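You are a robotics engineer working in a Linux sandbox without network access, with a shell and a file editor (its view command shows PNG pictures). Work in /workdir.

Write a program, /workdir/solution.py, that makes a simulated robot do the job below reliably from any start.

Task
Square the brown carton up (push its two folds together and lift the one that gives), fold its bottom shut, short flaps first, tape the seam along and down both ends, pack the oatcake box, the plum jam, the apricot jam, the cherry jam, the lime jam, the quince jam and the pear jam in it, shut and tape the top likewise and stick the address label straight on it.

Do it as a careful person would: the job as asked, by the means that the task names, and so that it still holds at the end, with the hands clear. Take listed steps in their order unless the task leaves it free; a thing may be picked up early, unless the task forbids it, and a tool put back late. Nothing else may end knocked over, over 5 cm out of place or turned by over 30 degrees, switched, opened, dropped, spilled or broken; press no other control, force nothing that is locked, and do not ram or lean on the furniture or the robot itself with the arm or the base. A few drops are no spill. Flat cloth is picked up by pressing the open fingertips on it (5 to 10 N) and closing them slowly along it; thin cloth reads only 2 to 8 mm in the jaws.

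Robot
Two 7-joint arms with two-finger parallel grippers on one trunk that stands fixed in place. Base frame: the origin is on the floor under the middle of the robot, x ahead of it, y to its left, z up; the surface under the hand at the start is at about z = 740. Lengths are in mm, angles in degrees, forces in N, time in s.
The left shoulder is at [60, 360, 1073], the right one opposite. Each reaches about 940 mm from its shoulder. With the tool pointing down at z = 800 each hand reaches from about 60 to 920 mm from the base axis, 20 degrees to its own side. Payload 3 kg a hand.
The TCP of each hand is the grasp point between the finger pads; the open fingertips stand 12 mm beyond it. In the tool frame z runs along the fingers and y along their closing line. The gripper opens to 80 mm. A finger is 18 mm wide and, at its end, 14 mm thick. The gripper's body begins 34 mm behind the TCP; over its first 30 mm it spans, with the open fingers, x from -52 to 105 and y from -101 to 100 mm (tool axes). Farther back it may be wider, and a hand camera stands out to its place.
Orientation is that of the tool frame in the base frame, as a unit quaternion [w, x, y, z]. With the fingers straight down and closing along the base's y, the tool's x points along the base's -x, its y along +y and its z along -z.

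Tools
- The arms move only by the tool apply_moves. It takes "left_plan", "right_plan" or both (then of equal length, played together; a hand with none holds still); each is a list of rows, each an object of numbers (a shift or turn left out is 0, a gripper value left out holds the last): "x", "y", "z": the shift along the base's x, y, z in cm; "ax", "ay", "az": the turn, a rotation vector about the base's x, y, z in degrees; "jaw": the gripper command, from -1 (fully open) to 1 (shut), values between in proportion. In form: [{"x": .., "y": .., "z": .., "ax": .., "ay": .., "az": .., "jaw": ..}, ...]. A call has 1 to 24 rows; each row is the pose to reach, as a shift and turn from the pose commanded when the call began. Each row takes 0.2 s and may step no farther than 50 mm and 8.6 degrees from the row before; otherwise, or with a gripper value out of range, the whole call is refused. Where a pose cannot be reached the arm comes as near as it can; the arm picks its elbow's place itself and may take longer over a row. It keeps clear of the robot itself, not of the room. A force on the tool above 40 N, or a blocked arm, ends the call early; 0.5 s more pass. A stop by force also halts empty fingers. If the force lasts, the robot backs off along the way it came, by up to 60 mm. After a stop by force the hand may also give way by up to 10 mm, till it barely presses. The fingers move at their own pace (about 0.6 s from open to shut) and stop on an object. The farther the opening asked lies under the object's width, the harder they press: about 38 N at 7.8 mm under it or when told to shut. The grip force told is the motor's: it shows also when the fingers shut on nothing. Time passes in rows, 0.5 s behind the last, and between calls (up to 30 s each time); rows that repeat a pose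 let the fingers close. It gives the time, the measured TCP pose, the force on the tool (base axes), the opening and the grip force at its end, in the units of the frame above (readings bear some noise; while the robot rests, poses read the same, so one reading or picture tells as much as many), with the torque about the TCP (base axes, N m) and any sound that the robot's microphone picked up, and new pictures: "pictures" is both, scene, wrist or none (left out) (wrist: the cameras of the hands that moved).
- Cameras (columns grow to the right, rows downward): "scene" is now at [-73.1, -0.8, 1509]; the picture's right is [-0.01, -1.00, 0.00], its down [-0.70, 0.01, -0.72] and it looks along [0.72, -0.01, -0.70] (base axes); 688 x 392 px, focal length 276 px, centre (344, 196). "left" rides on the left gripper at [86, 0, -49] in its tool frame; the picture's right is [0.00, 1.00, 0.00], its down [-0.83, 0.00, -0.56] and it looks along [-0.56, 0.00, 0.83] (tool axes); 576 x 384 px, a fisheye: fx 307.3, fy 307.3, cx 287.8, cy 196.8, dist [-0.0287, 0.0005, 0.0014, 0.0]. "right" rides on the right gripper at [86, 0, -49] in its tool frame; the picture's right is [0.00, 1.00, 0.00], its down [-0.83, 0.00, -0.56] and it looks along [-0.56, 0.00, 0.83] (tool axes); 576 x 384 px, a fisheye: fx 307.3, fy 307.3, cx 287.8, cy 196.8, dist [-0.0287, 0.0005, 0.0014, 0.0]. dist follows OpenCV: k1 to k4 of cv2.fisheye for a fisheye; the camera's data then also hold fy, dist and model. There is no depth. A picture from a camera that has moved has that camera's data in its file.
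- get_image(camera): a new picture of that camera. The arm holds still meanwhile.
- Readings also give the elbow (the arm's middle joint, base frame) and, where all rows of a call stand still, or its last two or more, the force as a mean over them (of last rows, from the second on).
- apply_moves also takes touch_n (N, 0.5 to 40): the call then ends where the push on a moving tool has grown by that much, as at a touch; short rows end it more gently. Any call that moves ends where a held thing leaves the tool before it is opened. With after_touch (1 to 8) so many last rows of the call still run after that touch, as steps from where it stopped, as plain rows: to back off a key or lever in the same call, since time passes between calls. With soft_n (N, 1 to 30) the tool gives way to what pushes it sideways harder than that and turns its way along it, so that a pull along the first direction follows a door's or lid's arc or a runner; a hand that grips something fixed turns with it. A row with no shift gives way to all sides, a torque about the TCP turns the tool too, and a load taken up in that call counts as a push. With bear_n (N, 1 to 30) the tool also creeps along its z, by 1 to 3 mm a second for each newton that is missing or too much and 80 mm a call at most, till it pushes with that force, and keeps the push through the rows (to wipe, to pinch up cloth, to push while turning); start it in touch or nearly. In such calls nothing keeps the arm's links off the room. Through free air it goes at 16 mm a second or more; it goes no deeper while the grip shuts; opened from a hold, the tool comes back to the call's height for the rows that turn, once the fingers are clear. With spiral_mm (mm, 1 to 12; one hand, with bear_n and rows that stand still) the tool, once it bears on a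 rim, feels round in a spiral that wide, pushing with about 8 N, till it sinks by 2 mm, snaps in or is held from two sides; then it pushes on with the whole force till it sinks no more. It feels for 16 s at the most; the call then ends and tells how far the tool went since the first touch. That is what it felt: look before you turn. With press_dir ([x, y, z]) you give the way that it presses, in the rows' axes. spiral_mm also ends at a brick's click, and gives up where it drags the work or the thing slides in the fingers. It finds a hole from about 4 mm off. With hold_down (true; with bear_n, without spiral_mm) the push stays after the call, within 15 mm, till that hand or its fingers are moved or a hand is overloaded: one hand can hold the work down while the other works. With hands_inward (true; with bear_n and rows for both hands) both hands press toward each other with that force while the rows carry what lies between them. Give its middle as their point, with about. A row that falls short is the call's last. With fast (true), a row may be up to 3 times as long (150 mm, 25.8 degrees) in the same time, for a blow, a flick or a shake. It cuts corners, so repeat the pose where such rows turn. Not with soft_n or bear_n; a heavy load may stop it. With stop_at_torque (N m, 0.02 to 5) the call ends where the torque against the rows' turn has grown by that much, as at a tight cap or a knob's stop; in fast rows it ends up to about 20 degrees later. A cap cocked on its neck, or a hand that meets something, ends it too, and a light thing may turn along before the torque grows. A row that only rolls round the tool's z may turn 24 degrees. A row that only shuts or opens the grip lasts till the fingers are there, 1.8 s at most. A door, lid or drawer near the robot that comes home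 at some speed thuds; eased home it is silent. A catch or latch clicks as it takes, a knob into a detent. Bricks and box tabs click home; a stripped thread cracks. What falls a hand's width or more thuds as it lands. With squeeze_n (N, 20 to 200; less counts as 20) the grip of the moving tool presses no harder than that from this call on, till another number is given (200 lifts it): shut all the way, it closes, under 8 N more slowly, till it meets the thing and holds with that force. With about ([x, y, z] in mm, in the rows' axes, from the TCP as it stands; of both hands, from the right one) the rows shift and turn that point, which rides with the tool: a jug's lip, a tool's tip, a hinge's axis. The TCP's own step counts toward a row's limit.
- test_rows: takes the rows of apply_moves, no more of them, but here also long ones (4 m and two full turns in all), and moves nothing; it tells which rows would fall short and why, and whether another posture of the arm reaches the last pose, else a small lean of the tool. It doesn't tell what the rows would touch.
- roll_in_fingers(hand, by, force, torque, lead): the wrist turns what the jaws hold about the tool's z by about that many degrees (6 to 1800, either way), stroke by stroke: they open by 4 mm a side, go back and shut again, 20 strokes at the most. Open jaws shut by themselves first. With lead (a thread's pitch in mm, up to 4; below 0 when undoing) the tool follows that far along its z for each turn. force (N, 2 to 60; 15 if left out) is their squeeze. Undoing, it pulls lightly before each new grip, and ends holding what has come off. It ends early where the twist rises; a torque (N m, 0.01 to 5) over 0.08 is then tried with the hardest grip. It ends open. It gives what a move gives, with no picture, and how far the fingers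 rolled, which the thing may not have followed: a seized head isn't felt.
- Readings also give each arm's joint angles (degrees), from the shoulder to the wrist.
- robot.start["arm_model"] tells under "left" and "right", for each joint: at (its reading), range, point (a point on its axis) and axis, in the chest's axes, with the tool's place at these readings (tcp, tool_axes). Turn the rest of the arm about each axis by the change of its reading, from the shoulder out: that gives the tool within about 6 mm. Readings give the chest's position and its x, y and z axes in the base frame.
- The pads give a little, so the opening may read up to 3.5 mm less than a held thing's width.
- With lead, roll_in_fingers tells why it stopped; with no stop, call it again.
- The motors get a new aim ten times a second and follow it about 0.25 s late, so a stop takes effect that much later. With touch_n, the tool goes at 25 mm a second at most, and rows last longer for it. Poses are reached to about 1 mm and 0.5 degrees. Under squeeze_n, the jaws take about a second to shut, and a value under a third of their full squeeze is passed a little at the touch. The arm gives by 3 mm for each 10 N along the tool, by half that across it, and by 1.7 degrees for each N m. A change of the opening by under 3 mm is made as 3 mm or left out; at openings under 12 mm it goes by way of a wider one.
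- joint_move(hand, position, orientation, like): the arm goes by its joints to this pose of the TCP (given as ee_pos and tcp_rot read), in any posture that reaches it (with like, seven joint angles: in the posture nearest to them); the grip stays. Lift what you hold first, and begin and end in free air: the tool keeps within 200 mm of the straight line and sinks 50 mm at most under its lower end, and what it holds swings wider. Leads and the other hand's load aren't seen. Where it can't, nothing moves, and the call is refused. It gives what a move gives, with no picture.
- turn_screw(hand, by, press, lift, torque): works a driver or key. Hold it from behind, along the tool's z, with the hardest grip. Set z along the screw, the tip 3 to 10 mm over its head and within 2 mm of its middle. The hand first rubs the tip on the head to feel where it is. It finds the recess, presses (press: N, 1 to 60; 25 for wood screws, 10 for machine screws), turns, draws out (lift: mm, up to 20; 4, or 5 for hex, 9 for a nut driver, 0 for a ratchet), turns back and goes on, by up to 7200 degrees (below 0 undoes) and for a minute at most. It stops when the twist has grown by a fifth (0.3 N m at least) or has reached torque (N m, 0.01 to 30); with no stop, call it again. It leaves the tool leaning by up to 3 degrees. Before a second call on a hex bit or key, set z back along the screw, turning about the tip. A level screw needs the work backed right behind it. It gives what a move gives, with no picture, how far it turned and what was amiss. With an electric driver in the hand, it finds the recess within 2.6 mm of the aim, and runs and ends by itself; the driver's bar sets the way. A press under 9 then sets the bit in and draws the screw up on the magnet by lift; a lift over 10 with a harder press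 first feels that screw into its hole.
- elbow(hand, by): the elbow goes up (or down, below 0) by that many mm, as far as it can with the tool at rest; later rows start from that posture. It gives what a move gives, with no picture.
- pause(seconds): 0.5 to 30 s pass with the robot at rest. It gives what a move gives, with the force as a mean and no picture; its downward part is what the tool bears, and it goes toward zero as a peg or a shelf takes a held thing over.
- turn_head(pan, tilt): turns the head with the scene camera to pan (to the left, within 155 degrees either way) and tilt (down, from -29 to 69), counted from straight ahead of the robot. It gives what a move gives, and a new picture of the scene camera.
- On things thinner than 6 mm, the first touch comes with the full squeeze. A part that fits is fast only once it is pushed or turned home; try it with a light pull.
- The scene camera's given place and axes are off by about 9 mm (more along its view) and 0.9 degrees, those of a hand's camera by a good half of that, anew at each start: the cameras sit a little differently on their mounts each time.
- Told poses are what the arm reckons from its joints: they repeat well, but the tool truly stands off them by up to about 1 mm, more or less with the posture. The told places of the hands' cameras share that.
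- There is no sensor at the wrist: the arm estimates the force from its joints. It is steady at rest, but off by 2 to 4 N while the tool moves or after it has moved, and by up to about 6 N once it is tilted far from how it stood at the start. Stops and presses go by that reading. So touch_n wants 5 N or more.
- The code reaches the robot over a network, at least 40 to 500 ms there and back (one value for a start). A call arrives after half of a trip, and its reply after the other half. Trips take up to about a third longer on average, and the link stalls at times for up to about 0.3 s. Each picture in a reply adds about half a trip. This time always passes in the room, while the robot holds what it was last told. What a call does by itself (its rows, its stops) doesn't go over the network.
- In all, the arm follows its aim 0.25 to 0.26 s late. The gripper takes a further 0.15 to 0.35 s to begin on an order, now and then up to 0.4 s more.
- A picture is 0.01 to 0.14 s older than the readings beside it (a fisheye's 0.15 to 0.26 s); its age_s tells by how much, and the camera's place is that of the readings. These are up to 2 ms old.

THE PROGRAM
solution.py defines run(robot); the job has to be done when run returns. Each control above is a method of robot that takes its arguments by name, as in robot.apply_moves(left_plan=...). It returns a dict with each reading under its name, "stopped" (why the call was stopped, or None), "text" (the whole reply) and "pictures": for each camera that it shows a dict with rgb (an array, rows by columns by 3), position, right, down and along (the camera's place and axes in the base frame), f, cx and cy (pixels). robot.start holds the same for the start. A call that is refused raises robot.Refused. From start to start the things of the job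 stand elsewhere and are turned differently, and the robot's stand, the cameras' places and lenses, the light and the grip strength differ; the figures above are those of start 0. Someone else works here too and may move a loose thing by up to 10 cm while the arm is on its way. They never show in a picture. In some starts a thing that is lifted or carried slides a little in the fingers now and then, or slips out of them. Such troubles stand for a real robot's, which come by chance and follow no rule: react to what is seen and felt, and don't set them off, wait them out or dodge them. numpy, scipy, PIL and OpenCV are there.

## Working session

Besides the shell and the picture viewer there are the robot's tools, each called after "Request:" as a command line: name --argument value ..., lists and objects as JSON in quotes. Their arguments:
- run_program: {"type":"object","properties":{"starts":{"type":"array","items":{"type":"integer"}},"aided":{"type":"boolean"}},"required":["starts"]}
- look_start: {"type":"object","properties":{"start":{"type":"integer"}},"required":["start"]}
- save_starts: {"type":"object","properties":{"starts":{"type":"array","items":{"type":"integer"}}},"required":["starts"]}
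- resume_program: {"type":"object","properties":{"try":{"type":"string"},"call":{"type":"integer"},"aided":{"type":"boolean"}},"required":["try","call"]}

Start 0 reads:
time_s: 0.0
left_ee_pos: [581.5, 282.4, 1106.8]
left_tcp_rot: [0.0, 0.0, 1.0, 0.0]
left_contact_force: [0.0, 0.0, 0.0]
left_wrist_torque: [0.0, 0.0, 0.0]
left_gripper_width: 80.0
left_finger_force: 0.1
left_joint angles: [5.4, -4.9, 3.0, 119.0, 0.3, 66.0, 8.3]
left_elbow: [114.0, 350.8, 1394.9]
right_ee_pos: [621.5, -239.2, 1051.8]
right_tcp_rot: [0.0, 0.0, 1.0, 0.0]
right_contact_force: [0.0, 0.0, 0.0]
right_wrist_torque: [0.0, 0.0, 0.0]
right_gripper_width: 80.0
right_finger_force: 0.0
right_joint angles: [7.5, 5.5, 4.7, 114.5, -0.5, 60.0, 12.5]
right_elbow: [171.1, -338.0, 1380.0]
chest position: [-0.1, -0.0, 1073.1]
chest axes: [[1.0, 0.0004, 0.0], [-0.0004, 1.0, 0.0], [0.0, 0.0, 1.0]]
head pan, tilt: [-0.5, 44.3]
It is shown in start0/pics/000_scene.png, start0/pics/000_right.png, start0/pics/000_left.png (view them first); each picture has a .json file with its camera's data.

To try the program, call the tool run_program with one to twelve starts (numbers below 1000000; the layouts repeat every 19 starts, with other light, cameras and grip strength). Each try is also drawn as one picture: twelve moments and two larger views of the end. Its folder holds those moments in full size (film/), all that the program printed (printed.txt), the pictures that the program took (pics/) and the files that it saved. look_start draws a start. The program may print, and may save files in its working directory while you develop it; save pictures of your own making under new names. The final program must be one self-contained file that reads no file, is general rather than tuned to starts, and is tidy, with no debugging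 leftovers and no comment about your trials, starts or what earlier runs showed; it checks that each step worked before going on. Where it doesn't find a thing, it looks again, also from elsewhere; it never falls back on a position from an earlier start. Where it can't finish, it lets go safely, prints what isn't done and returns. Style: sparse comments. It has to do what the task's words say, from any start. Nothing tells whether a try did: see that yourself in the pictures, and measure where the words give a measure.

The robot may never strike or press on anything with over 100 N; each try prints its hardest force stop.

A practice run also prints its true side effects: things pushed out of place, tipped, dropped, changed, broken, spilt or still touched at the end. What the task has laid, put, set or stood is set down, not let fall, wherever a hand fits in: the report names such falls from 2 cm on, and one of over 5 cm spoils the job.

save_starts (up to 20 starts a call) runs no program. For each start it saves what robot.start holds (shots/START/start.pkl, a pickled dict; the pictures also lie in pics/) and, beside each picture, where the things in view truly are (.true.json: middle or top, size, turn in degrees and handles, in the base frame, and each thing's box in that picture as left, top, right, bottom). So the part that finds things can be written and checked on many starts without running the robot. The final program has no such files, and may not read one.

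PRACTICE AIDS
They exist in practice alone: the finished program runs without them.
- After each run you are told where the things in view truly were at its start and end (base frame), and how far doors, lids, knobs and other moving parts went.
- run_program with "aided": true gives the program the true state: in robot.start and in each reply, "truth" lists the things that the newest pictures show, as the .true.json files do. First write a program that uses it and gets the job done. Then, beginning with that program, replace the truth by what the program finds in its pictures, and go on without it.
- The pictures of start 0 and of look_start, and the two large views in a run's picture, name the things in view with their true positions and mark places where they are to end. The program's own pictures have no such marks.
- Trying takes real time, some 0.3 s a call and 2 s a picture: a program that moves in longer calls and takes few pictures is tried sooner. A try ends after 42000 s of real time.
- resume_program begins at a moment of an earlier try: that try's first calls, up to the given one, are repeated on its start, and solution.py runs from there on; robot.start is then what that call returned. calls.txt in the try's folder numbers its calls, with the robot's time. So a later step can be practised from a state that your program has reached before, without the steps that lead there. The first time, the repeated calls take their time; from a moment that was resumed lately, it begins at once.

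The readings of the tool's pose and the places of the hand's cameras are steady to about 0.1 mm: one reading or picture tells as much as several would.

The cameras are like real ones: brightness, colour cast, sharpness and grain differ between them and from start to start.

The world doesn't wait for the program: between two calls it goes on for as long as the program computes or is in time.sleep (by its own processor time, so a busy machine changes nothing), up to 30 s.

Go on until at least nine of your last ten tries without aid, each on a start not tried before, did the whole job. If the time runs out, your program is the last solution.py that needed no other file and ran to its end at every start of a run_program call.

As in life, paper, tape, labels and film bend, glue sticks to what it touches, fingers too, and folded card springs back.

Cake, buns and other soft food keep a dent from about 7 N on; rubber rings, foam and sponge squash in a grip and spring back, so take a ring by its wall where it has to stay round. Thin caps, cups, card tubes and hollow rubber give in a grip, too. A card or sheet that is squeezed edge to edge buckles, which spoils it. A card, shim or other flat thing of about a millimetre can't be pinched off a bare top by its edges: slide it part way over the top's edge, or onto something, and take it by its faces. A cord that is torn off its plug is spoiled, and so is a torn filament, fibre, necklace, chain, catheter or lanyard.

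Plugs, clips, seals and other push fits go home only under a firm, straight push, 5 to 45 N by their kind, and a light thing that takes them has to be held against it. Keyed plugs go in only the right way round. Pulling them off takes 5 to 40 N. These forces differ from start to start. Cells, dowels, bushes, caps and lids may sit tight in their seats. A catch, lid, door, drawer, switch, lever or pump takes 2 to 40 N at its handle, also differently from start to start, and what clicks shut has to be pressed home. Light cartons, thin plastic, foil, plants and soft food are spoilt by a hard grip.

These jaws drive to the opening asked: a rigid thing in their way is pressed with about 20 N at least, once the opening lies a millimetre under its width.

```bash
cd /workdir; ls -laR . | head -50; cat start0/pics/*.json; nproc; free -g; python3 -c "import numpy, scipy, cv2, PIL; print(numpy.__version__, scipy.__version__, cv2.__version__, PIL.__version__)"; python3 --version; pip list 2>/dev/null
```

```text
.:
total 16
drwxr-xr-x  4 agent agent 4096 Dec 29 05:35 .
drwxr-xr-x 22 root  root  4096 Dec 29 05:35 ..
drwxr-xr-x  2 agent agent 4096 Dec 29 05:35 pics
drwxr-xr-x  3 agent agent 4096 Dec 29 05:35 start0

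./pics:
total 8
drwxr-xr-x 2 agent agent 4096 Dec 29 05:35 .
drwxr-xr-x 4 agent agent 4096 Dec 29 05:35 ..

./start0:
total 12
drwxr-xr-x 3 agent agent 4096 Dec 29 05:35 .
drwxr-xr-x 4 agent agent 4096 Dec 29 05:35 ..
drwxr-xr-x 2 agent agent 4096 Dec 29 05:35 pics

./start0/pics:
total 892
drwxr-xr-x 2 agent agent   4096 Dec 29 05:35 .
drwxr-xr-x 3 agent agent   4096 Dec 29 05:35 ..
-rw-r--r-- 1 agent agent    267 Jan  1  1970 000_left.json
-rw-r--r-- 1 agent agent 251174 Jan  1  1970 000_left.png
-rw-r--r-- 1 agent agent    269 Jan  1  1970 000_right.json
-rw-r--r-- 1 agent agent 273154 Jan  1  1970 000_right.png
-rw-r--r-- 1 agent agent    193 Jan  1  1970 000_scene.json
-rw-r--r-- 1 agent agent 360937 Jan  1  1970 000_scene.png
{"position": [495.5, 283.0, 1157.0], "right": [-0.0008, 1.0, -0.001], "down": [0.8275, 0.0011, 0.5614], "along": [0.5614, -0.0004, -0.8275], "f": 307.3, "cx": 287.8, "cy": 196.8, "fy": 307.3, "dist": [-0.0287, 0.0005, 0.0014, 0.0], "model": "fisheye", "age_s": 0.219}{"position": [534.4, -239.0, 1101.5], "right": [0.0011, 1.0, -0.0002], "down": [0.8273, -0.0007, 0.5619], "along": [0.5619, -0.0008, -0.8273], "f": 307.3, "cx": 287.8, "cy": 196.8, "fy": 307.3, "dist": [-0.0287, 0.0005, 0.0014, 0.0], "model": "fisheye", "age_s": 0.224}{"position": [-73.1, -0.8, 1509.0], "right": [-0.0077, -1.0, 0.0], "down": [-0.6989, 0.0054, -0.7152], "along": [0.7152, -0.0055, -0.6989], "f": 275.9, "cx": 344.0, "cy": 196.0, "age_s": 0.048}2
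               total        used        free      shared  buff/cache   available
Mem:               3           0           3           0           0           3
Swap:              0           0           0
2.3.5 1.16.1 4.12.0 12.3.0
Python 3.13.15
```

View /workdir/start0/pics/000_scene.png

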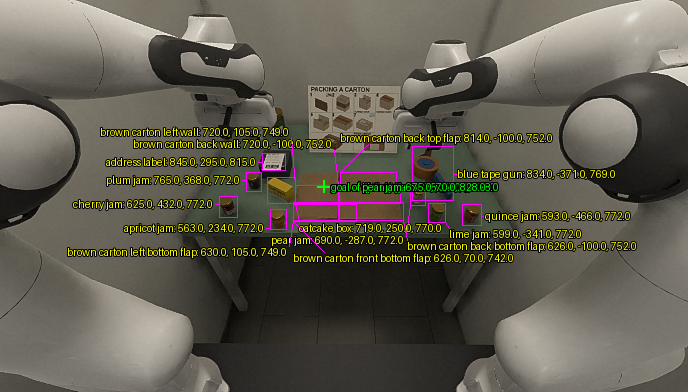

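View /workdir/start0/pics/000_left.png

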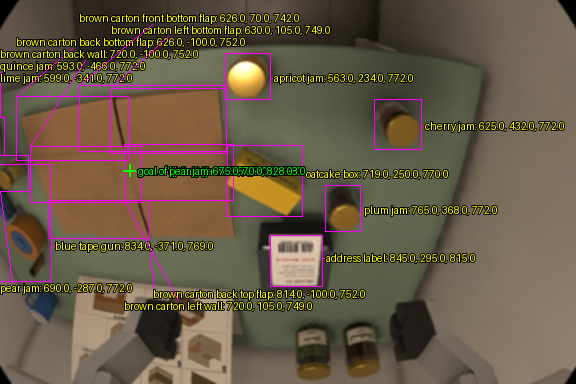

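View /workdir/start0/pics/000_right.png

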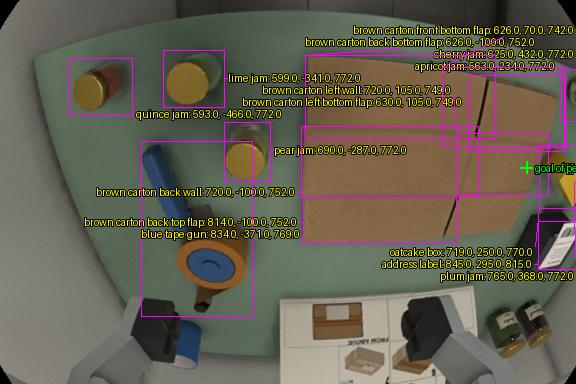

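Request:
save_starts --starts '[0,1,2,3,4,5,6,7,8,9,10,11,12,13,14,15,16,17,18]'

```text
shots/0: start.pkl, pics/000_scene.true.json, pics/000_right.true.json, pics/000_left.true.json
shots/1: start.pkl, pics/000_scene.true.json, pics/000_right.true.json, pics/000_left.true.json
shots/2: start.pkl, pics/000_scene.true.json, pics/000_right.true.json, pics/000_left.true.json
shots/3: start.pkl, pics/000_scene.true.json, pics/000_right.true.json, pics/000_left.true.json
shots/4: start.pkl, pics/000_scene.true.json, pics/000_right.true.json, pics/000_left.true.json
shots/5: start.pkl, pics/000_scene.true.json, pics/000_right.true.json, pics/000_left.true.json
shots/6: start.pkl, pics/000_scene.true.json, pics/000_right.true.json, pics/000_left.true.json
shots/7: start.pkl, pics/000_scene.true.json, pics/000_right.true.json, pics/000_left.true.json
shots/8: start.pkl, pics/000_scene.true.json, pics/000_right.true.json, pics/000_left.true.json
shots/9: start.pkl, pics/000_scene.true.json, pics/000_right.true.json, pics/000_left.true.json
shots/10: start.pkl, pics/000_scene.true.json, pics/000_right.true.json, pics/000_left.true.json
shots/11: start.pkl, pics/000_scene.true.json, pics/000_right.true.json, pics/000_left.true.json
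shots/12: start.pkl, pics/000_scene.true.json, pics/000_right.true.json, pics/000_left.true.json
shots/13: start.pkl, pics/000_scene.true.json, pics/000_right.true.json, pics/000_left.true.json
shots/14: start.pkl, pics/000_scene.true.json, pics/000_right.true.json, pics/000_left.true.json
shots/15: start.pkl, pics/000_scene.true.json, pics/000_right.true.json, pics/000_left.true.json
shots/16: start.pkl, pics/000_scene.true.json, pics/000_right.true.json, pics/000_left.true.json
shots/17: start.pkl, pics/000_scene.true.json, pics/000_right.true.json, pics/000_left.true.json
shots/18: start.pkl, pics/000_scene.true.json, pics/000_right.true.json, pics/000_left.true.json
```

```bash
cd /workdir; ls shots shots/0 shots/0/pics; cat shots/0/pics/*scene*.true.json
```

```text
shots:
0
1
10
11
12
13
14
15
16
17
18
2
3
4
5
6
7
8
9

shots/0:
pics
start.pkl

shots/0/pics:
000_left.json
000_left.png
000_left.true.json
000_right.json
000_right.png
000_right.true.json
000_scene.json
000_scene.png
000_scene.true.json
{"time_s": 0.0, "things": [{"name": "oatcake box", "centre": [719.0, 250.0, 770.0], "size": [100.0, 40.0, 60.0], "yaw": 57.0, "tilt": 0, "foot_top_z": [740.0, 800.0], "box": [267, 177, 295, 203]}, {"name": "brown carton inside", "top": [675.0, 70.0, 828.0], "size": [228.0, 158.0], "yaw": -90.0}, {"name": "plum jam", "centre": [765.0, 368.0, 772.0], "size": [50.0, 50.0, 64.0], "yaw": 77.0, "tilt": 0, "foot_top_z": [740.0, 804.0], "box": [246, 172, 261, 191]}, {"name": "apricot jam", "centre": [563.0, 234.0, 772.0], "size": [50.0, 50.0, 64.0], "yaw": 22.0, "tilt": 0, "foot_top_z": [740.0, 804.0], "box": [270, 209, 286, 229]}, {"name": "cherry jam", "centre": [625.0, 432.0, 772.0], "size": [50.0, 50.0, 64.0], "yaw": -41.0, "tilt": 0, "foot_top_z": [740.0, 804.0], "box": [219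, 196, 237, 217]}, {"name": "lime jam", "centre": [599.0, -341.0, 772.0], "size": [50.0, 50.0, 64.0], "yaw": 100.0, "tilt": 0, "foot_top_z": [740.0, 804.0], "box": [428, 203, 445, 222]}, {"name": "quince jam", "centre": [593.0, -466.0, 772.0], "size": [50.0, 50.0, 64.0], "yaw": -20.0, "tilt": 0, "foot_top_z": [740.0, 804.0], "box": [462, 204, 481, 225]}, {"name": "pear jam", "centre": [690.0, -287.0, 772.0], "size": [50.0, 50.0, 64.0], "yaw": -75.0, "tilt": 0, "foot_top_z": [740.0, 804.0], "box": [410, 186, 425, 205]}, {"name": "address label", "centre": [845.0, 295.0, 815.0], "size": [76.0, 114.0, 0.0], "yaw": -90.0, "tilt": 0, "foot_top_z": [814.0, 816.0], "box": [262, 153, 285, 170]}, {"name": "brown carton back bottom flap", "centre": [626.0, -100.0, 752.0], "handles": [[591.0, -139.0, 752.0]], "moves": "turns", "axis": [0.0, -1.0, 0.0], "pivot": [669.0, -100.0, 752.0], "now": 0.0, "shut_open": [90.0, 0.0], "box": [339, 202, 403, 220]}, {"name": "brown carton back wall", "centre": [720.0, -100.0, 752.0], "moves": "turns", "axis": [-1.0, 0.0, 0.0], "pivot": [720.0, -220.0, 750.0], "now": 178.0, "shut_open": [90.0, 0.0], "box": [338, 185, 400, 203]}, {"name": "brown carton back top flap", "centre": [814.0, -100.0, 752.0], "handles": [[849.0, -100.0, 752.0]], "moves": "turns", "axis": [0.0, 1.0, 0.0], "pivot": [771.0, -100.0, 752.0], "now": 0.0, "shut_open": [90.0, 0.0], "box": [340, 172, 396, 185]}, {"name": "blue tape gun", "centre": [834.0, -371.0, 769.0], "size": [307.0, 125.0, 58.0], "yaw": 10.0, "tilt": 0, "foot_top_z": [740.0, 798.0], "handles": [[745.0, -404.0, 769.0]], "box": [412, 146, 453, 200]}, {"name": "brown carton left bottom flap", "centre": [630.0, 105.0, 749.0], "handles": [[595.0, 78.0, 750.0]], "moves": "turns", "axis": [0.0, -1.0, 0.03], "pivot": [673.0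, 105.0, 749.0], "now": 0.0, "shut_open": [90.0, 0.0], "box": [293, 202, 338, 220]}, {"name": "brown carton left wall", "centre": [720.0, 105.0, 749.0], "moves": "turns", "axis": [-1.0, 0.0, 0.0], "pivot": [720.0, 20.0, 750.0], "now": 2.0, "shut_open": [90.0, 0.0], "box": [295, 185, 339, 203]}, {"name": "brown carton front bottom flap", "centre": [626.0, 70.0, 742.0], "handles": [[591.0, 109.0, 742.0]], "moves": "turns", "axis": [0.0, 1.0, 0.0], "pivot": [669.0, 70.0, 742.0], "now": 0.0, "shut_open": [90.0, 0.0], "box": [293, 204, 356, 221]}]}
```

```bash
cd /workdir; python3 -c "
import pickle,json
s=pickle.load(open('shots/0/start.pkl','rb'))
for k,v in s.items():
    if k=='pictures':
        print(k,{c:{a:(b if a!='rgb' else b.shape) for a,b in p.items()} for c,p in v.items()})
    else: print(k,repr(v))
for n in range(19):
    T={}
    for c in ['scene','left','right']:
        for t in json.load(open(f'shots/{n}/pics/000_{c}.true.json'))['things']: T[t['name']]=t
    print(n,[ (k.replace('brown carton ','').replace(' jam',''),[int(x) for x in t.get('centre',t.get('top'))],t.get('yaw')) for k,t in T.items() if 'flap' not in k and 'jam' not in k], T['brown carton inside']['size'])
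"
```

```text
stopped None
text 'time_s: 0.0\nleft_ee_pos: [581.5, 282.4, 1106.8]\nleft_tcp_rot: [0.0, 0.0, 1.0, 0.0]\nleft_contact_force: [0.0, 0.0, 0.0]\nleft_wrist_torque: [0.0, 0.0, 0.0]\nleft_gripper_width: 80.0\nleft_finger_force: 0.1\nleft_joint angles: [5.4, -4.9, 3.0, 119.0, 0.3, 66.0, 8.3]\nleft_elbow: [114.0, 350.8, 1394.9]\nright_ee_pos: [621.5, -239.2, 1051.8]\nright_tcp_rot: [0.0, 0.0, 1.0, 0.0]\nright_contact_force: [0.0, 0.0, 0.0]\nright_wrist_torque: [0.0, 0.0, 0.0]\nright_gripper_width: 80.0\nright_finger_force: 0.0\nright_joint angles: [7.5, 5.5, 4.7, 114.5, -0.5, 60.0, 12.5]\nright_elbow: [171.1, -338.0, 1380.0]\nchest position: [-0.1, -0.0, 1073.1]\nchest axes: [[1.0, 0.0004, 0.0], [-0.0004, 1.0, 0.0], [0.0, 0.0, 1.0]]\nhead pan, tilt: [-0.5, 44.3]'
time_s 0.0
left_ee_pos [581.5, 282.4, 1106.8]
left_tcp_rot [0.0, 0.0, 1.0, 0.0]
left_contact_force [0.0, 0.0, 0.0]
left_wrist_torque [0.0, 0.0, 0.0]
left_gripper_width 80.0
left_finger_force 0.1
left_joint angles [5.4, -4.9, 3.0, 119.0, 0.3, 66.0, 8.3]
left_elbow [114.0, 350.8, 1394.9]
right_ee_pos [621.5, -239.2, 1051.8]
right_tcp_rot [0.0, 0.0, 1.0, 0.0]
right_contact_force [0.0, 0.0, 0.0]
right_wrist_torque [0.0, 0.0, 0.0]
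right_gripper_width 80.0
right_finger_force 0.0
right_joint angles [7.5, 5.5, 4.7, 114.5, -0.5, 60.0, 12.5]
right_elbow [171.1, -338.0, 1380.0]
chest position [-0.1, -0.0, 1073.1]
chest axes [[1.0, 0.0004, 0.0], [-0.0004, 1.0, 0.0], [0.0, 0.0, 1.0]]
head pan, tilt [-0.5, 44.3]
pictures {'scene': {'position': array([-7.310e+01, -8.000e-01,  1.509e+03]), 'right': array([-0.0077, -1.    ,  0.    ]), 'down': array([-0.6989,  0.0054, -0.7152]), 'along': array([ 0.7152, -0.0055, -0.6989]), 'f': 275.9, 'cx': 344.0, 'cy': 196.0, 'age_s': 0.048, 'rgb': (392, 688, 3)}, 'right': {'position': array([ 534.4, -239. , 1101.5]), 'right': array([ 1.1e-03,  1.0e+00, -2.0e-04]), 'down': array([ 8.273e-01, -7.000e-04,  5.619e-01]), 'along': array([ 5.619e-01, -8.000e-04, -8.273e-01]), 'f': 307.3, 'cx': 287.8, 'cy': 196.8, 'fy': 307.3, 'dist': array([-0.0287,  0.0005,  0.0014,  0.    ]), 'model': 'fisheye', 'age_s': 0.224, 'rgb': (384, 576, 3)}, 'left': {'position': array([ 495.5,  283. , 1157. ]), 'right': array([-8.e-04,  1.e+00, -1.e-03]), 'down': array([0.8275, 0.0011, 0.5614]), 'along': array([ 5.614e-01, -4.000e-04, -8.275e-01]), 'f': 307.3, 'cx': 287.8, 'cy': 196.8, 'fy': 307.3, 'dist': array([-0.0287,  0.0005,  0.0014,  0.    ]), 'model': 'fisheye', 'age_s': 0.219, 'rgb': (384, 576, 3)}}
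arm_model {'left': {'at': [5.4, -4.92, 2.98, 118.96, 0.29, 65.98, 8.27], 'range': [[-164.0, 164.0], [-99.0, 99.0], [-164.0, 164.0], [6.0, 174.0], [-164.0, 164.0], [-33.0, 179.0], [-209.0, 119.0]], 'point': [[60.0, 360.0, 0.0], [60.0, 360.0, 0.0], [33.0, 362.6, 314.8], [114.3, 350.6, 321.9], [494.6, 295.0, 240.8], [494.6, 295.0, 240.8], [581.6, 282.4, 133.8]], 'axis': [[0.0, 0.0, -1.0], [0.0941, 0.9956, 0.0], [0.0855, -0.0081, -0.9963], [0.1455, 0.9894, 0.0045], [-0.9038, 0.131, 0.4074], [0.1434, 0.9897, -0.0002], [0.0004, 0.0002, 1.0]], 'slides': [False, False, False, False, False, False, False], 'tcp': [581.6, 282.4, 33.8], 'tool_axes': [[-1.0, -0.0005, 0.0004], [-0.0005, 1.0, -0.0002], [-0.0004, -0.0002, -1.0]]}, 'right': {'at': [7.52, 5.54, 4.73, 114.52, -0.5, 59.96, 12.55], 'range': [[-164.0, 164.0], [-99.0, 99.0], [-164.0, 164.0], [6.0, 174.0], [-164.0, 164.0], [-33.0, 179.0], [-209.0, 119.0]], 'point': [[60.0, -360.0, 0.0], [60.0, -360.0, 0.0], [90.2, -356.0, 314.5], [170.5, -338.6, 306.6], [535.5, -258.5, 185.8], [535.5, -258.5, 185.8], [621.4, -239.4, 78.8]], 'axis': [[0.0, 0.0, 1.0], [-0.1308, 0.9914, 0.0], [0.0957, 0.0126, 0.9953], [-0.2117, 0.9773, 0.008], [0.8452, 0.1872, -0.5005], [-0.216, 0.9764, 0.0004], [-0.0001, 0.0004, -1.0]], 'slides': [False, False, False, False, False, False, False], 'tcp': [621.4, -239.4, -21.2], 'tool_axes': [[-1.0, 0.0013, 0.0001], [0.0013, 1.0, 0.0004], [-0.0001, 0.0004, -1.0]]}}
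0 [('oatcake box', [719, 250, 770], 57.0), ('inside', [675, 70, 828], -90.0), ('address label', [845, 295, 815], -90.0), ('back wall', [720, -100, 752], None), ('blue tape gun', [834, -371, 769], 10.0), ('left wall', [720, 105, 749], None)] [228.0, 158.0]
1 [('oatcake box', [757, 382, 770], -108.0), ('inside', [661, 50, 828], -90.0), ('address label', [845, 295, 815], -90.0), ('back wall', [705, -120, 752], None), ('left wall', [706, 85, 749], None)] [228.0, 158.0]
2 [('oatcake box', [702, 441, 770], 43.0), ('inside', [675, 70, 828], -90.0), ('address label', [845, 295, 815], -90.0), ('back wall', [720, -100, 752], None), ('left wall', [720, 105, 749], None)] [228.0, 158.0]
3 [('brown carton', [689, 77, 742], -90.0), ('oatcake box', [792, 325, 770], 31.0), ('inside', [644, 77, 828], -90.0), ('address label', [940, 268, 815], -81.0), ('back wall', [689, -93, 752], None), ('left wall', [688, 112, 749], None)] [228.0, 158.0]
4 [('oatcake box', [757, 282, 770], -168.0), ('inside', [675, 120, 828], -90.0), ('address label', [825, 400, 815], -84.0), ('back wall', [720, -50, 752], None)] [228.0, 158.0]
5 [('oatcake box', [323, 628, 770], 107.0), ('inside', [558, 540, 828], -50.0), ('address label', [444, 736, 815], -50.0), ('left wall', [570, 595, 749], None), ('label feeder', [464, 753, 777], -50.0)] [228.0, 158.0]
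6 [('oatcake box', [779, 420, 770], -142.0), ('inside', [675, 70, 828], -90.0), ('address label', [845, 295, 815], -90.0), ('back wall', [720, -100, 752], None), ('left wall', [720, 105, 749], None)] [228.0, 158.0]
7 [('oatcake box', [751, 294, 770], 87.0), ('inside', [661, 62, 828], -92.0), ('address label', [892, 294, 815], -61.0), ('back wall', [701, -109, 752], None), ('left wall', [707, 96, 749], None)] [228.0, 158.0]
8 [('brown carton', [720, 170, 742], -90.0), ('oatcake box', [715, 450, 770], -6.0), ('inside', [675, 170, 828], -90.0), ('address label', [845, 395, 815], -90.0), ('left wall', [720, 205, 749], None), ('label feeder', [871, 395, 777], -90.0)] [228.0, 158.0]
9 [('oatcake box', [659, 442, 770], 43.0), ('inside', [675, 70, 828], -90.0), ('address label', [845, 295, 815], -90.0), ('back wall', [720, -100, 752], None), ('left wall', [720, 105, 749], None), ('label feeder', [871, 295, 777], -90.0)] [228.0, 158.0]
10 [('brown carton', [720, 70, 742], -90.0), ('oatcake box', [591, 286, 770], -71.0), ('inside', [675, 70, 828], -90.0), ('address label', [845, 295, 815], -90.0), ('label feeder', [871, 295, 777], -90.0), ('left wall', [720, 105, 749], None), ('back wall', [720, -100, 752], None)] [228.0, 158.0]
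11 [('oatcake box', [666, 417, 770], -14.0), ('inside', [665, 195, 828], -93.0), ('address label', [931, 382, 815], -84.0), ('back wall', [700, 23, 752], None)] [228.0, 158.0]
12 [('oatcake box', [806, 414, 770], 142.0), ('inside', [675, 70, 828], -90.0), ('address label', [845, 295, 815], -90.0), ('back wall', [720, -100, 752], None), ('left wall', [720, 105, 749], None)] [228.0, 158.0]
13 [('brown carton', [665, 173, 742], -67.0), ('oatcake box', [619, 498, 770], 0.0), ('inside', [624, 156, 828], -67.0), ('address label', [877, 376, 815], -98.0), ('back wall', [730, 17, 752], None), ('left wall', [651, 206, 749], None)] [228.0, 158.0]
14 [('oatcake box', [723, 428, 770], -12.0), ('inside', [643, 123, 828], -92.0), ('address label', [865, 324, 815], -95.0), ('back wall', [680, -49, 752], None), ('blue tape gun', [856, -295, 769], 4.0)] [228.0, 158.0]
15 [('brown carton', [695, 106, 742], -78.0), ('oatcake box', [783, 423, 770], 158.0), ('inside', [652, 97, 828], -78.0), ('address label', [941, 284, 815], -77.0), ('back wall', [730, -60, 752], None), ('left wall', [688, 140, 749], None)] [228.0, 158.0]
16 [('brown carton', [720, 70, 742], -90.0), ('oatcake box', [676, 333, 770], -54.0), ('inside', [675, 70, 828], -90.0), ('address label', [845, 295, 815], -90.0), ('back wall', [720, -100, 752], None), ('left wall', [720, 105, 749], None)] [228.0, 158.0]
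17 [('brown carton', [673, 122, 742], -85.0), ('oatcake box', [713, 482, 770], 71.0), ('inside', [629, 118, 828], -85.0), ('address label', [908, 235, 815], -86.0), ('back wall', [688, -47, 752], None), ('left wall', [670, 157, 749], None)] [228.0, 158.0]
18 [('brown carton', [709, 76, 742], -82.0), ('oatcake box', [593, 427, 770], 117.0), ('inside', [665, 70, 828], -82.0), ('address label', [849, 312, 815], -93.0), ('back wall', [733, -92, 752], None), ('left wall', [705, 111, 749], None), ('label feeder', [875, 311, 777], -93.0)] [228.0, 158.0]
```

```bash
cd /workdir; mkdir -p v; python3 -c "
from PIL import Image
a=Image.open('shots/0/pics/000_scene.png').crop((200,70,500,250)).resize((1200,720),Image.LANCZOS);a.save('v/a.png')
"
```

```text
(no output)
```

View /workdir/v/a.png

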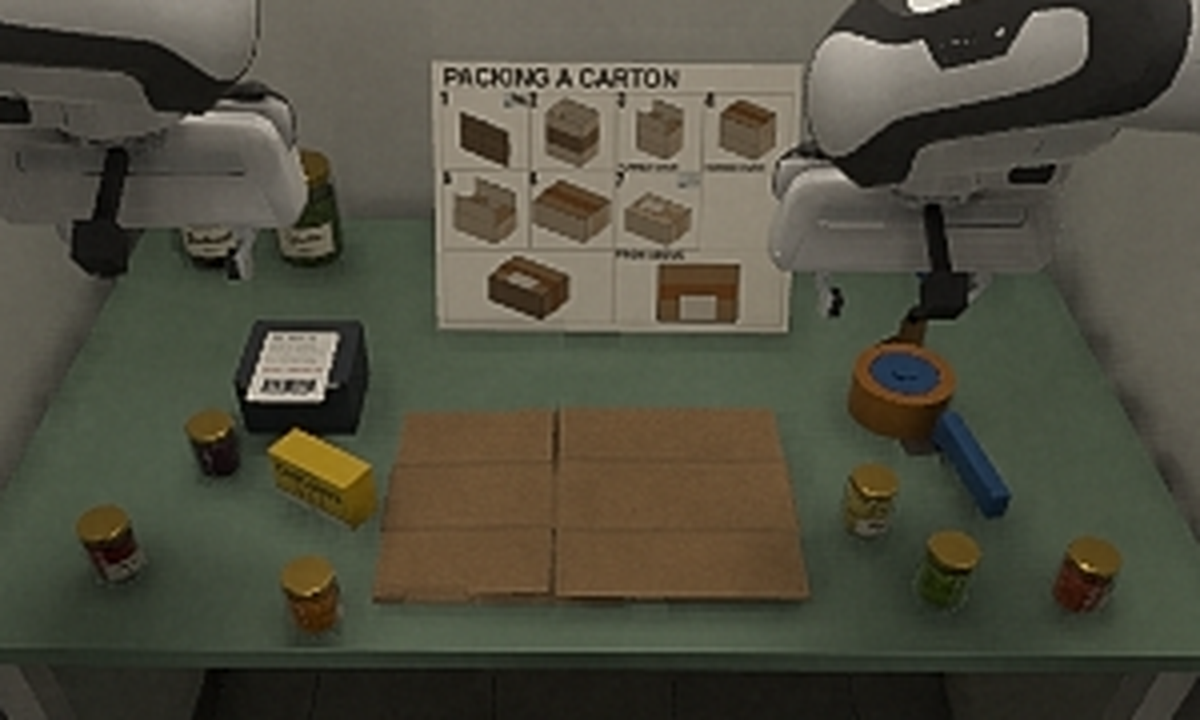

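```bash
cd /workdir; python3 -c "
from PIL import Image,ImageDraw
W=Image.new('RGB',(4*480,5*250))
for n in range(19):
    a=Image.open(f'shots/{n}/pics/000_scene.png').crop((104,30,584,280))
    ImageDraw.Draw(a).text((3,3),str(n),fill=(255,255,0))
    W.paste(a,((n%4)*480,(n//4)*250))
W.save('v/a.png')
import pickle
for n in range(19):
    s=pickle.load(open(f'shots/{n}/start.pkl','rb'))
    print(n,s['left_ee_pos'],s['left_tcp_rot'],s['right_ee_pos'],s['right_tcp_rot'],s['chest position'],s['head pan, tilt'],s['pictures']['scene']['f'],s['pictures']['left']['f'])
"
```

```text
0 [581.5, 282.4, 1106.8] [0.0, 0.0, 1.0, 0.0] [621.5, -239.2, 1051.8] [0.0, 0.0, 1.0, 0.0] [-0.1, -0.0, 1073.1] [-0.5, 44.3] 275.9 307.3
1 [470.5, 211.9, 1050.4] [0.0, 0.0, 1.0, 0.0] [506.7, -209.7, 1081.3] [0.0, -0.001, 1.0, 0.0] [-0.1, -0.0, 1073.0] [-9.1, 47.5] 244.4 307.3
2 [429.1, 293.2, 1046.9] [0.0, 0.0, 1.0, 0.0] [583.7, -152.4, 1047.4] [0.0, 0.0, 1.0, 0.0] [-0.0, 0.1, 1073.0] [1.0, 42.3] 262.6 307.3
3 [620.1, 293.1, 1106.0] [0.0, 0.0, 1.0, 0.0] [558.2, -147.7, 1104.1] [0.0, 0.0, 1.0, 0.0] [-0.2, 0.0, 1072.9] [1.1, 41.3] 273.8 307.3
4 [457.6, 344.0, 1068.4] [0.0, -0.002, 1.0, 0.0] [527.6, -125.8, 1071.0] [0.0, 0.0, 1.0, 0.0] [-0.1, 0.1, 1073.0] [4.0, 44.1] 315.7 307.3
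5 [355.7, 437.7, 1050.4] [0.0, 0.0, 1.0, 0.0] [405.8, 65.0, 1106.7] [0.0, 0.0, 1.0, 0.0] [0.1, 0.0, 1072.9] [32.6, 45.0] 321.9 307.3
6 [495.1, 230.9, 1056.2] [0.0, -0.001, 1.0, 0.0] [548.5, -190.9, 1005.3] [0.0, 0.0, 1.0, 0.0] [-0.1, -0.2, 1073.0] [0.8, 43.9] 316.3 307.3
7 [488.2, 219.9, 1005.1] [0.0, -0.001, 1.0, 0.0] [481.2, -192.1, 1004.8] [-0.002, 0.001, 1.0, 0.0] [0.1, -0.0, 1073.1] [6.4, 44.3] 278.7 307.3
8 [505.9, 353.8, 1025.4] [0.0, 0.0, 1.0, 0.0] [405.7, -63.7, 1064.7] [0.0, 0.0, 1.0, 0.0] [-0.1, -0.1, 1073.0] [3.3, 42.7] 316.7 307.3
9 [579.9, 290.0, 1097.7] [0.0, -0.001, 1.0, 0.0] [590.8, -204.2, 1082.4] [-0.001, -0.001, 1.0, 0.001] [-0.0, -0.1, 1073.1] [0.6, 42.5] 245.4 307.3
10 [621.7, 308.0, 1033.7] [0.0, 0.0, 1.0, 0.0] [501.5, -151.6, 1043.5] [0.0, 0.0, 1.0, 0.0] [-0.0, 0.1, 1072.9] [-2.1, 43.4] 258.4 307.3
11 [376.8, 353.3, 1097.2] [0.0, 0.0, 1.0, -0.001] [595.0, -132.1, 1052.4] [0.0, 0.0, 1.0, 0.0] [0.1, 0.1, 1072.8] [7.0, 40.5] 250.6 307.3
12 [460.2, 251.6, 1063.0] [0.0, -0.002, 1.0, -0.001] [501.1, -205.3, 1076.0] [0.0, -0.001, 1.0, 0.0] [-0.2, -0.1, 1072.9] [3.2, 43.7] 273.7 307.3
13 [476.0, 311.3, 1083.5] [0.001, 0.002, 1.0, 0.001] [635.9, -36.0, 1050.5] [0.0, 0.0, 1.0, 0.0] [0.1, 0.1, 1072.8] [7.0, 43.3] 272.8 307.3
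14 [468.5, 311.8, 1021.0] [0.001, 0.001, 1.0, 0.0] [674.1, -118.8, 1015.5] [0.0, -0.001, 1.0, 0.0] [0.1, 0.0, 1072.8] [4.1, 42.4] 308.9 307.3
15 [553.6, 338.2, 1103.4] [0.0, 0.0, 1.0, 0.0] [625.3, -108.3, 1039.0] [0.0, 0.0, 1.0, 0.0] [-0.1, -0.0, 1073.1] [1.9, 40.9] 242.4 307.3
16 [569.4, 274.5, 1022.8] [0.001, 0.0, 1.0, 0.0] [608.7, -204.0, 1040.4] [0.0, 0.0, 1.0, 0.0] [0.1, -0.0, 1073.1] [-3.5, 45.3] 239.3 307.3
17 [572.5, 375.5, 1090.8] [0.0, -0.001, 1.0, 0.0] [480.1, -70.6, 1000.5] [0.0, -0.001, 1.0, 0.0] [0.1, 0.1, 1073.1] [0.7, 41.9] 253.3 307.3
18 [565.7, 355.7, 1006.3] [0.0, -0.001, 1.0, 0.0] [618.3, -128.2, 1082.0] [0.0, 0.0, 1.0, 0.0] [0.1, 0.1, 1073.1] [5.8, 44.5] 310.9 307.3
```

View /workdir/v/a.png

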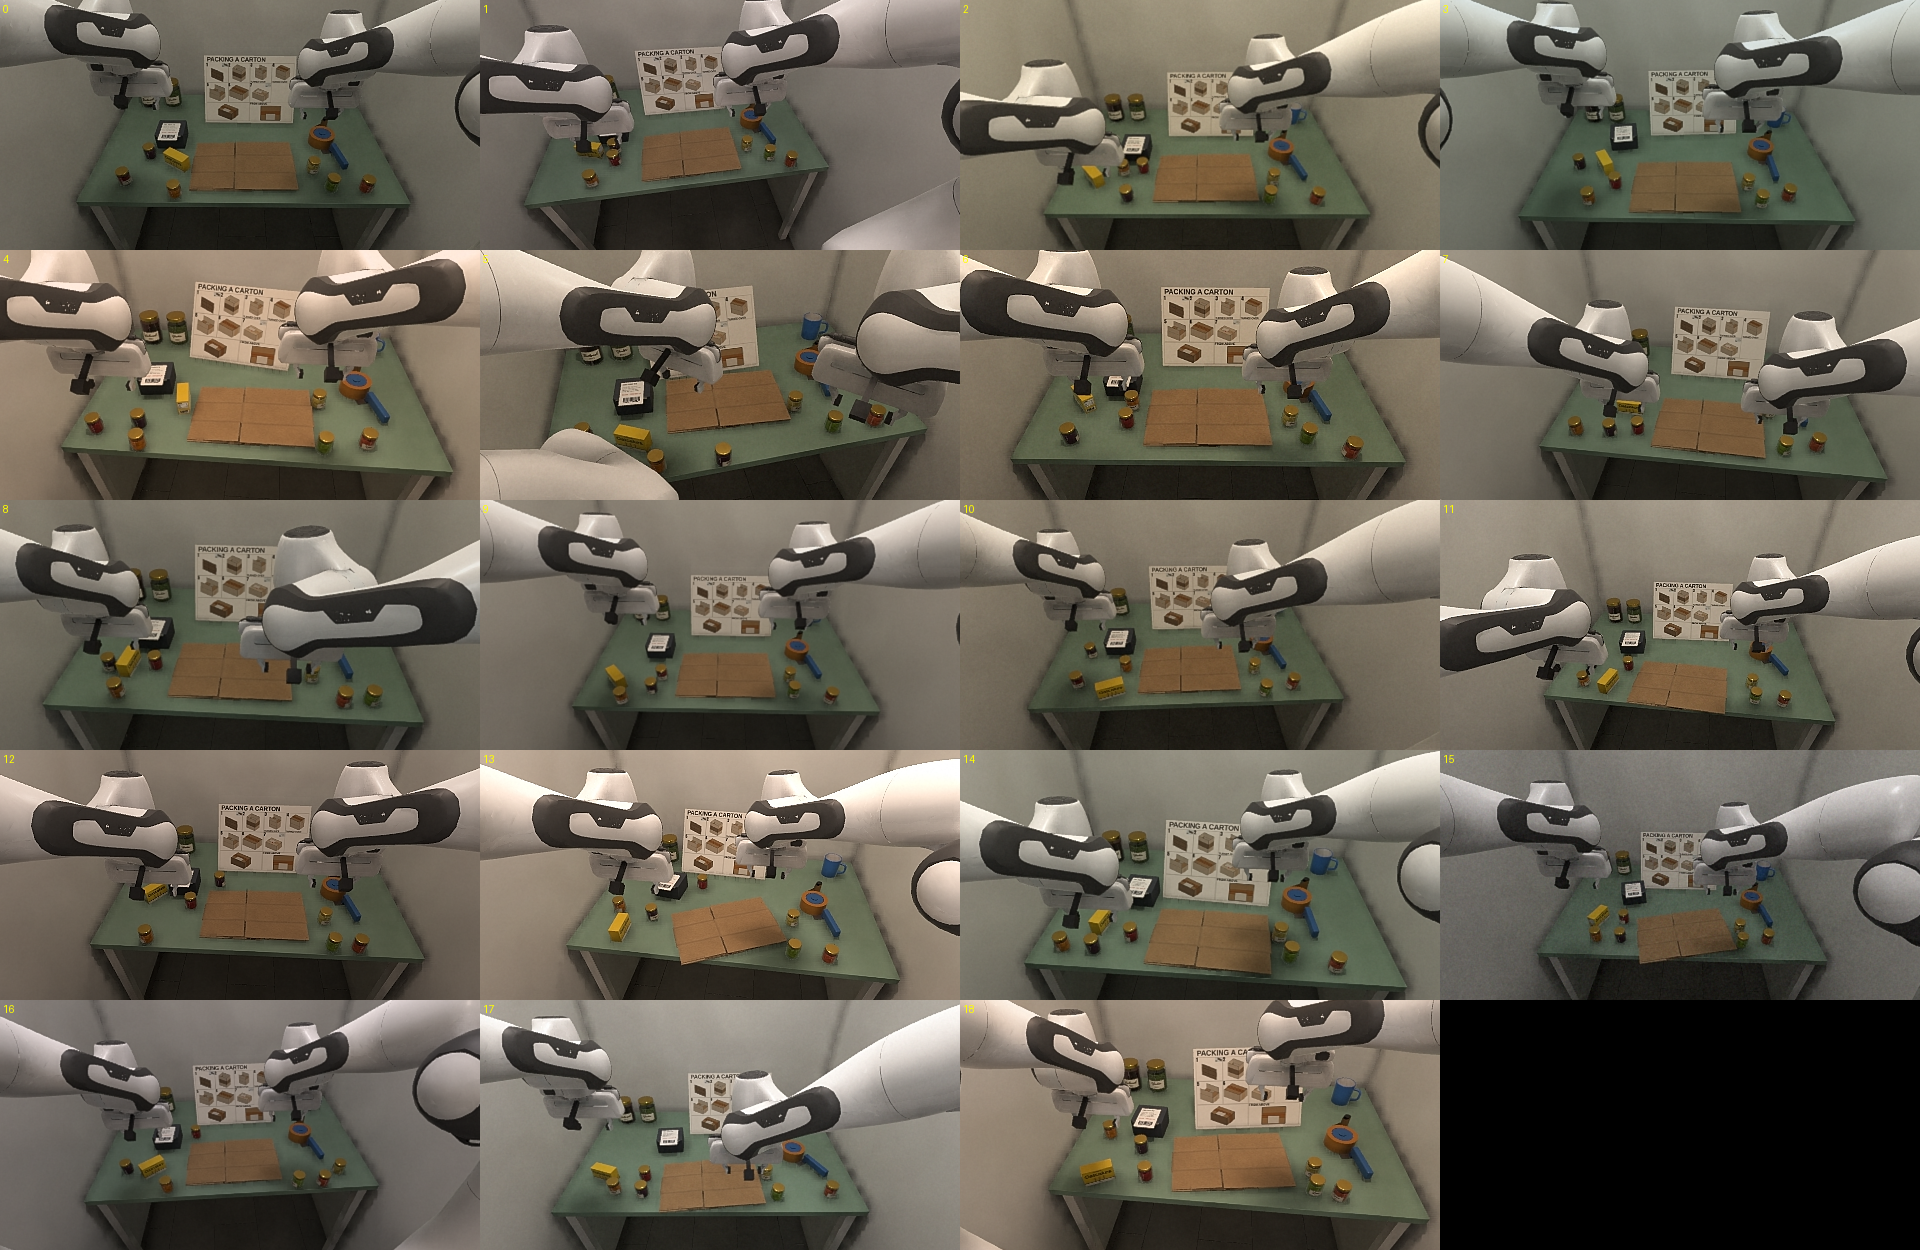

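```bash
mkdir -p /workdir/dev; cd /workdir; cat > dev/lib0.py <<'EOF'
import numpy as np, cv2, time, json, os, sys
from scipy.spatial.transform import Rotation as Rot, Slerp
from PIL import Image
np.set_printoptions(precision=1,suppress=True,linewidth=200)
HANDS=('left','right')
def A(*a): return np.array(a,float)
def unit(v): v=np.asarray(v,float); return v/np.linalg.norm(v)
def rot(axis,deg): return Rot.from_rotvec(unit(axis)*np.radians(deg)).as_matrix()
def Rx(d): return rot((1,0,0),d)
def Ry(d): return rot((0,1,0),d)
def Rz(d): return rot((0,0,1),d)
DOWN=np.diag([-1.,1,-1])
def q2R(q): return Rot.from_quat([q[1],q[2],q[3],q[0]]).as_matrix()
def R2q(R): x,y,z,w=Rot.from_matrix(R).as_quat(); return [w,x,y,z]
def rv(R): return np.degrees(Rot.from_matrix(R).as_rotvec())
def tool(z,x):
    z=unit(z); x=np.asarray(x,float); x=unit(x-z*(x@z)); return np.c_[x,np.cross(z,x),z]
class Bot:
    def __init__(s,robot):
        s.r=robot; s.last=robot.start; s.cmd={}; s.sync()
    def meas(s,h): return np.array(s.last[h+'_ee_pos']),q2R(s.last[h+'_tcp_rot'])
    def sync(s,hs=HANDS):
        for h in hs: s.cmd[h]=s.meas(h)
    def force(s,h): return np.array(s.last[h+'_contact_force'])
    def width(s,h): return s.last[h+'_gripper_width']
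    def path(s,paths,step=40,astep=7,jaw={},**kw):
        # paths: hand -> list of (p,R) way points, equal count
        cur={h:s.cmd[h] for h in paths}; rows={h:[] for h in paths}
        for i in range(len(next(iter(paths.values())))):
            n=1
            for h in paths:
                p,R=paths[h][i][:2]
                n=max(n,int(np.ceil(np.linalg.norm(p-cur[h][0])/step)),int(np.ceil(np.linalg.norm(rv(R@cur[h][1].T))/astep)))
            for h in paths:
                p,R=paths[h][i][:2]; p0,R0=cur[h]; w=rv(R@R0.T)
                for k in range(1,n+1):
                    rows[h].append((p0+(p-p0)*k/n,Rot.from_rotvec(np.radians(w)*k/n).as_matrix()@R0))
                cur[h]=(np.array(p,float),R)
        N=len(next(iter(rows.values()))); i=0
        while i<N:
            m=min(N-i,20); args={}
            for h in paths:
                p0,R0=s.cmd[h]; L=[]
                for p,R in rows[h][i:i+m]:
                    d=(p-p0)/10; w=rv(R@R0.T)
                    row=dict(x=d[0],y=d[1],z=d[2],ax=w[0],ay=w[1],az=w[2])
                    if h in jaw: row['jaw']=jaw[h]
                    L.append({k:float(v) for k,v in row.items()})
                args[h+'_plan']=L
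            k2=dict(kw)
            if i+m<N: k2.pop('pictures',None)
            s.last=s.r.apply_moves(**args,**k2)
            if s.last['stopped']:
                print('STOP',s.last['stopped']); s.sync(paths); return False
            for h in paths: s.cmd[h]=rows[h][i+m-1]
            i+=m
        for h in paths:
            e=s.meas(h)[0]-s.cmd[h][0]; a=np.linalg.norm(rv(s.meas(h)[1]@s.cmd[h][1].T))
            if np.linalg.norm(e)>4 or a>2: print('off',h,e,round(a,1),s.last['text'].split('time_s')[0][:200])
        return True
    def go(s,h,p,R=None,jaw=None,**kw):
        return s.path({h:[(np.array(p,float),s.cmd[h][1] if R is None else R)]},jaw={} if jaw is None else {h:jaw},**kw)
    def go2(s,pl,Rl,pr,Rr,**kw):
        return s.path({'left':[(np.array(pl,float),Rl)],'right':[(np.array(pr,float),Rr)]},**kw)
    def jaw(s,h,j,n=3,**kw):
        s.last=s.r.apply_moves(**{h+'_plan':[{'jaw':j}]*n},**kw)
    def pic(s,c):
        r=s.r.get_image(camera=c); return r['pictures'][c]
    def show(s,tag=''):
        L=s.last
        print(tag,'t',L['time_s'],*[f"| {h[0]} {A(*L[h+'_ee_pos'])} F{A(*L[h+'_contact_force'])} w{L[h+'_gripper_width']}" for h in HANDS])
CAM=A(86,0,-49); CAMR=np.array([[0,1,0],[-.8275,0,-.5614],[-.5614,0,.8275]]).T
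def campose(pos,target,down):
    z=unit(A(*target)-A(*pos)); d=A(*down); d=unit(d-z*(d@z)); r=np.cross(d,z)
    R=np.c_[r,d,z]@CAMR.T
    R=Rot.from_matrix(R).as_matrix()
    return A(*pos)-R@CAM,R
EOF
cat > dev/mk.sh <<'EOF'
#!/bin/bash
cat /workdir/dev/lib0.py "$@" > /workdir/solution.py
EOF
chmod +x dev/mk.sh
cat > dev/e1.py <<'EOF'
def run(robot):
    print(os.getcwd(), os.path.exists('/workdir/dev/lib0.py'), [m for m in dir(robot) if m[0]!='_'])
    b=Bot(robot)
    print(json.dumps([t for t in robot.start['truth']])[:100])
    b.go('left',(550,400,1100),DOWN)
    p,R=campose((760,-60,1030),(1060,-60,900),(0,0,1)); print(p)
    b.go('right',p,R,pictures='wrist'); print(b.last['text'])
    p,R=campose((700,-371,960),(834,-371,769),(1,0,1)); print(p)
    b.go('right',p,R,pictures='wrist')
    p,R=campose((850,-371,1000),(851,-371,769),(1,0,0)); print(p)
    b.go('right',p+A(0,0,0),R,pictures='wrist')
    p,R=campose((680,295,950),(845,295,800),(1,0,1)); print(p)
    b.go('left',p,R,pictures='wrist')
    r=robot.turn_head(pan=0,tilt=44)
    print(json.dumps(r['truth']))
EOF
dev/mk.sh dev/e1.py
```

```text
(no output)
```

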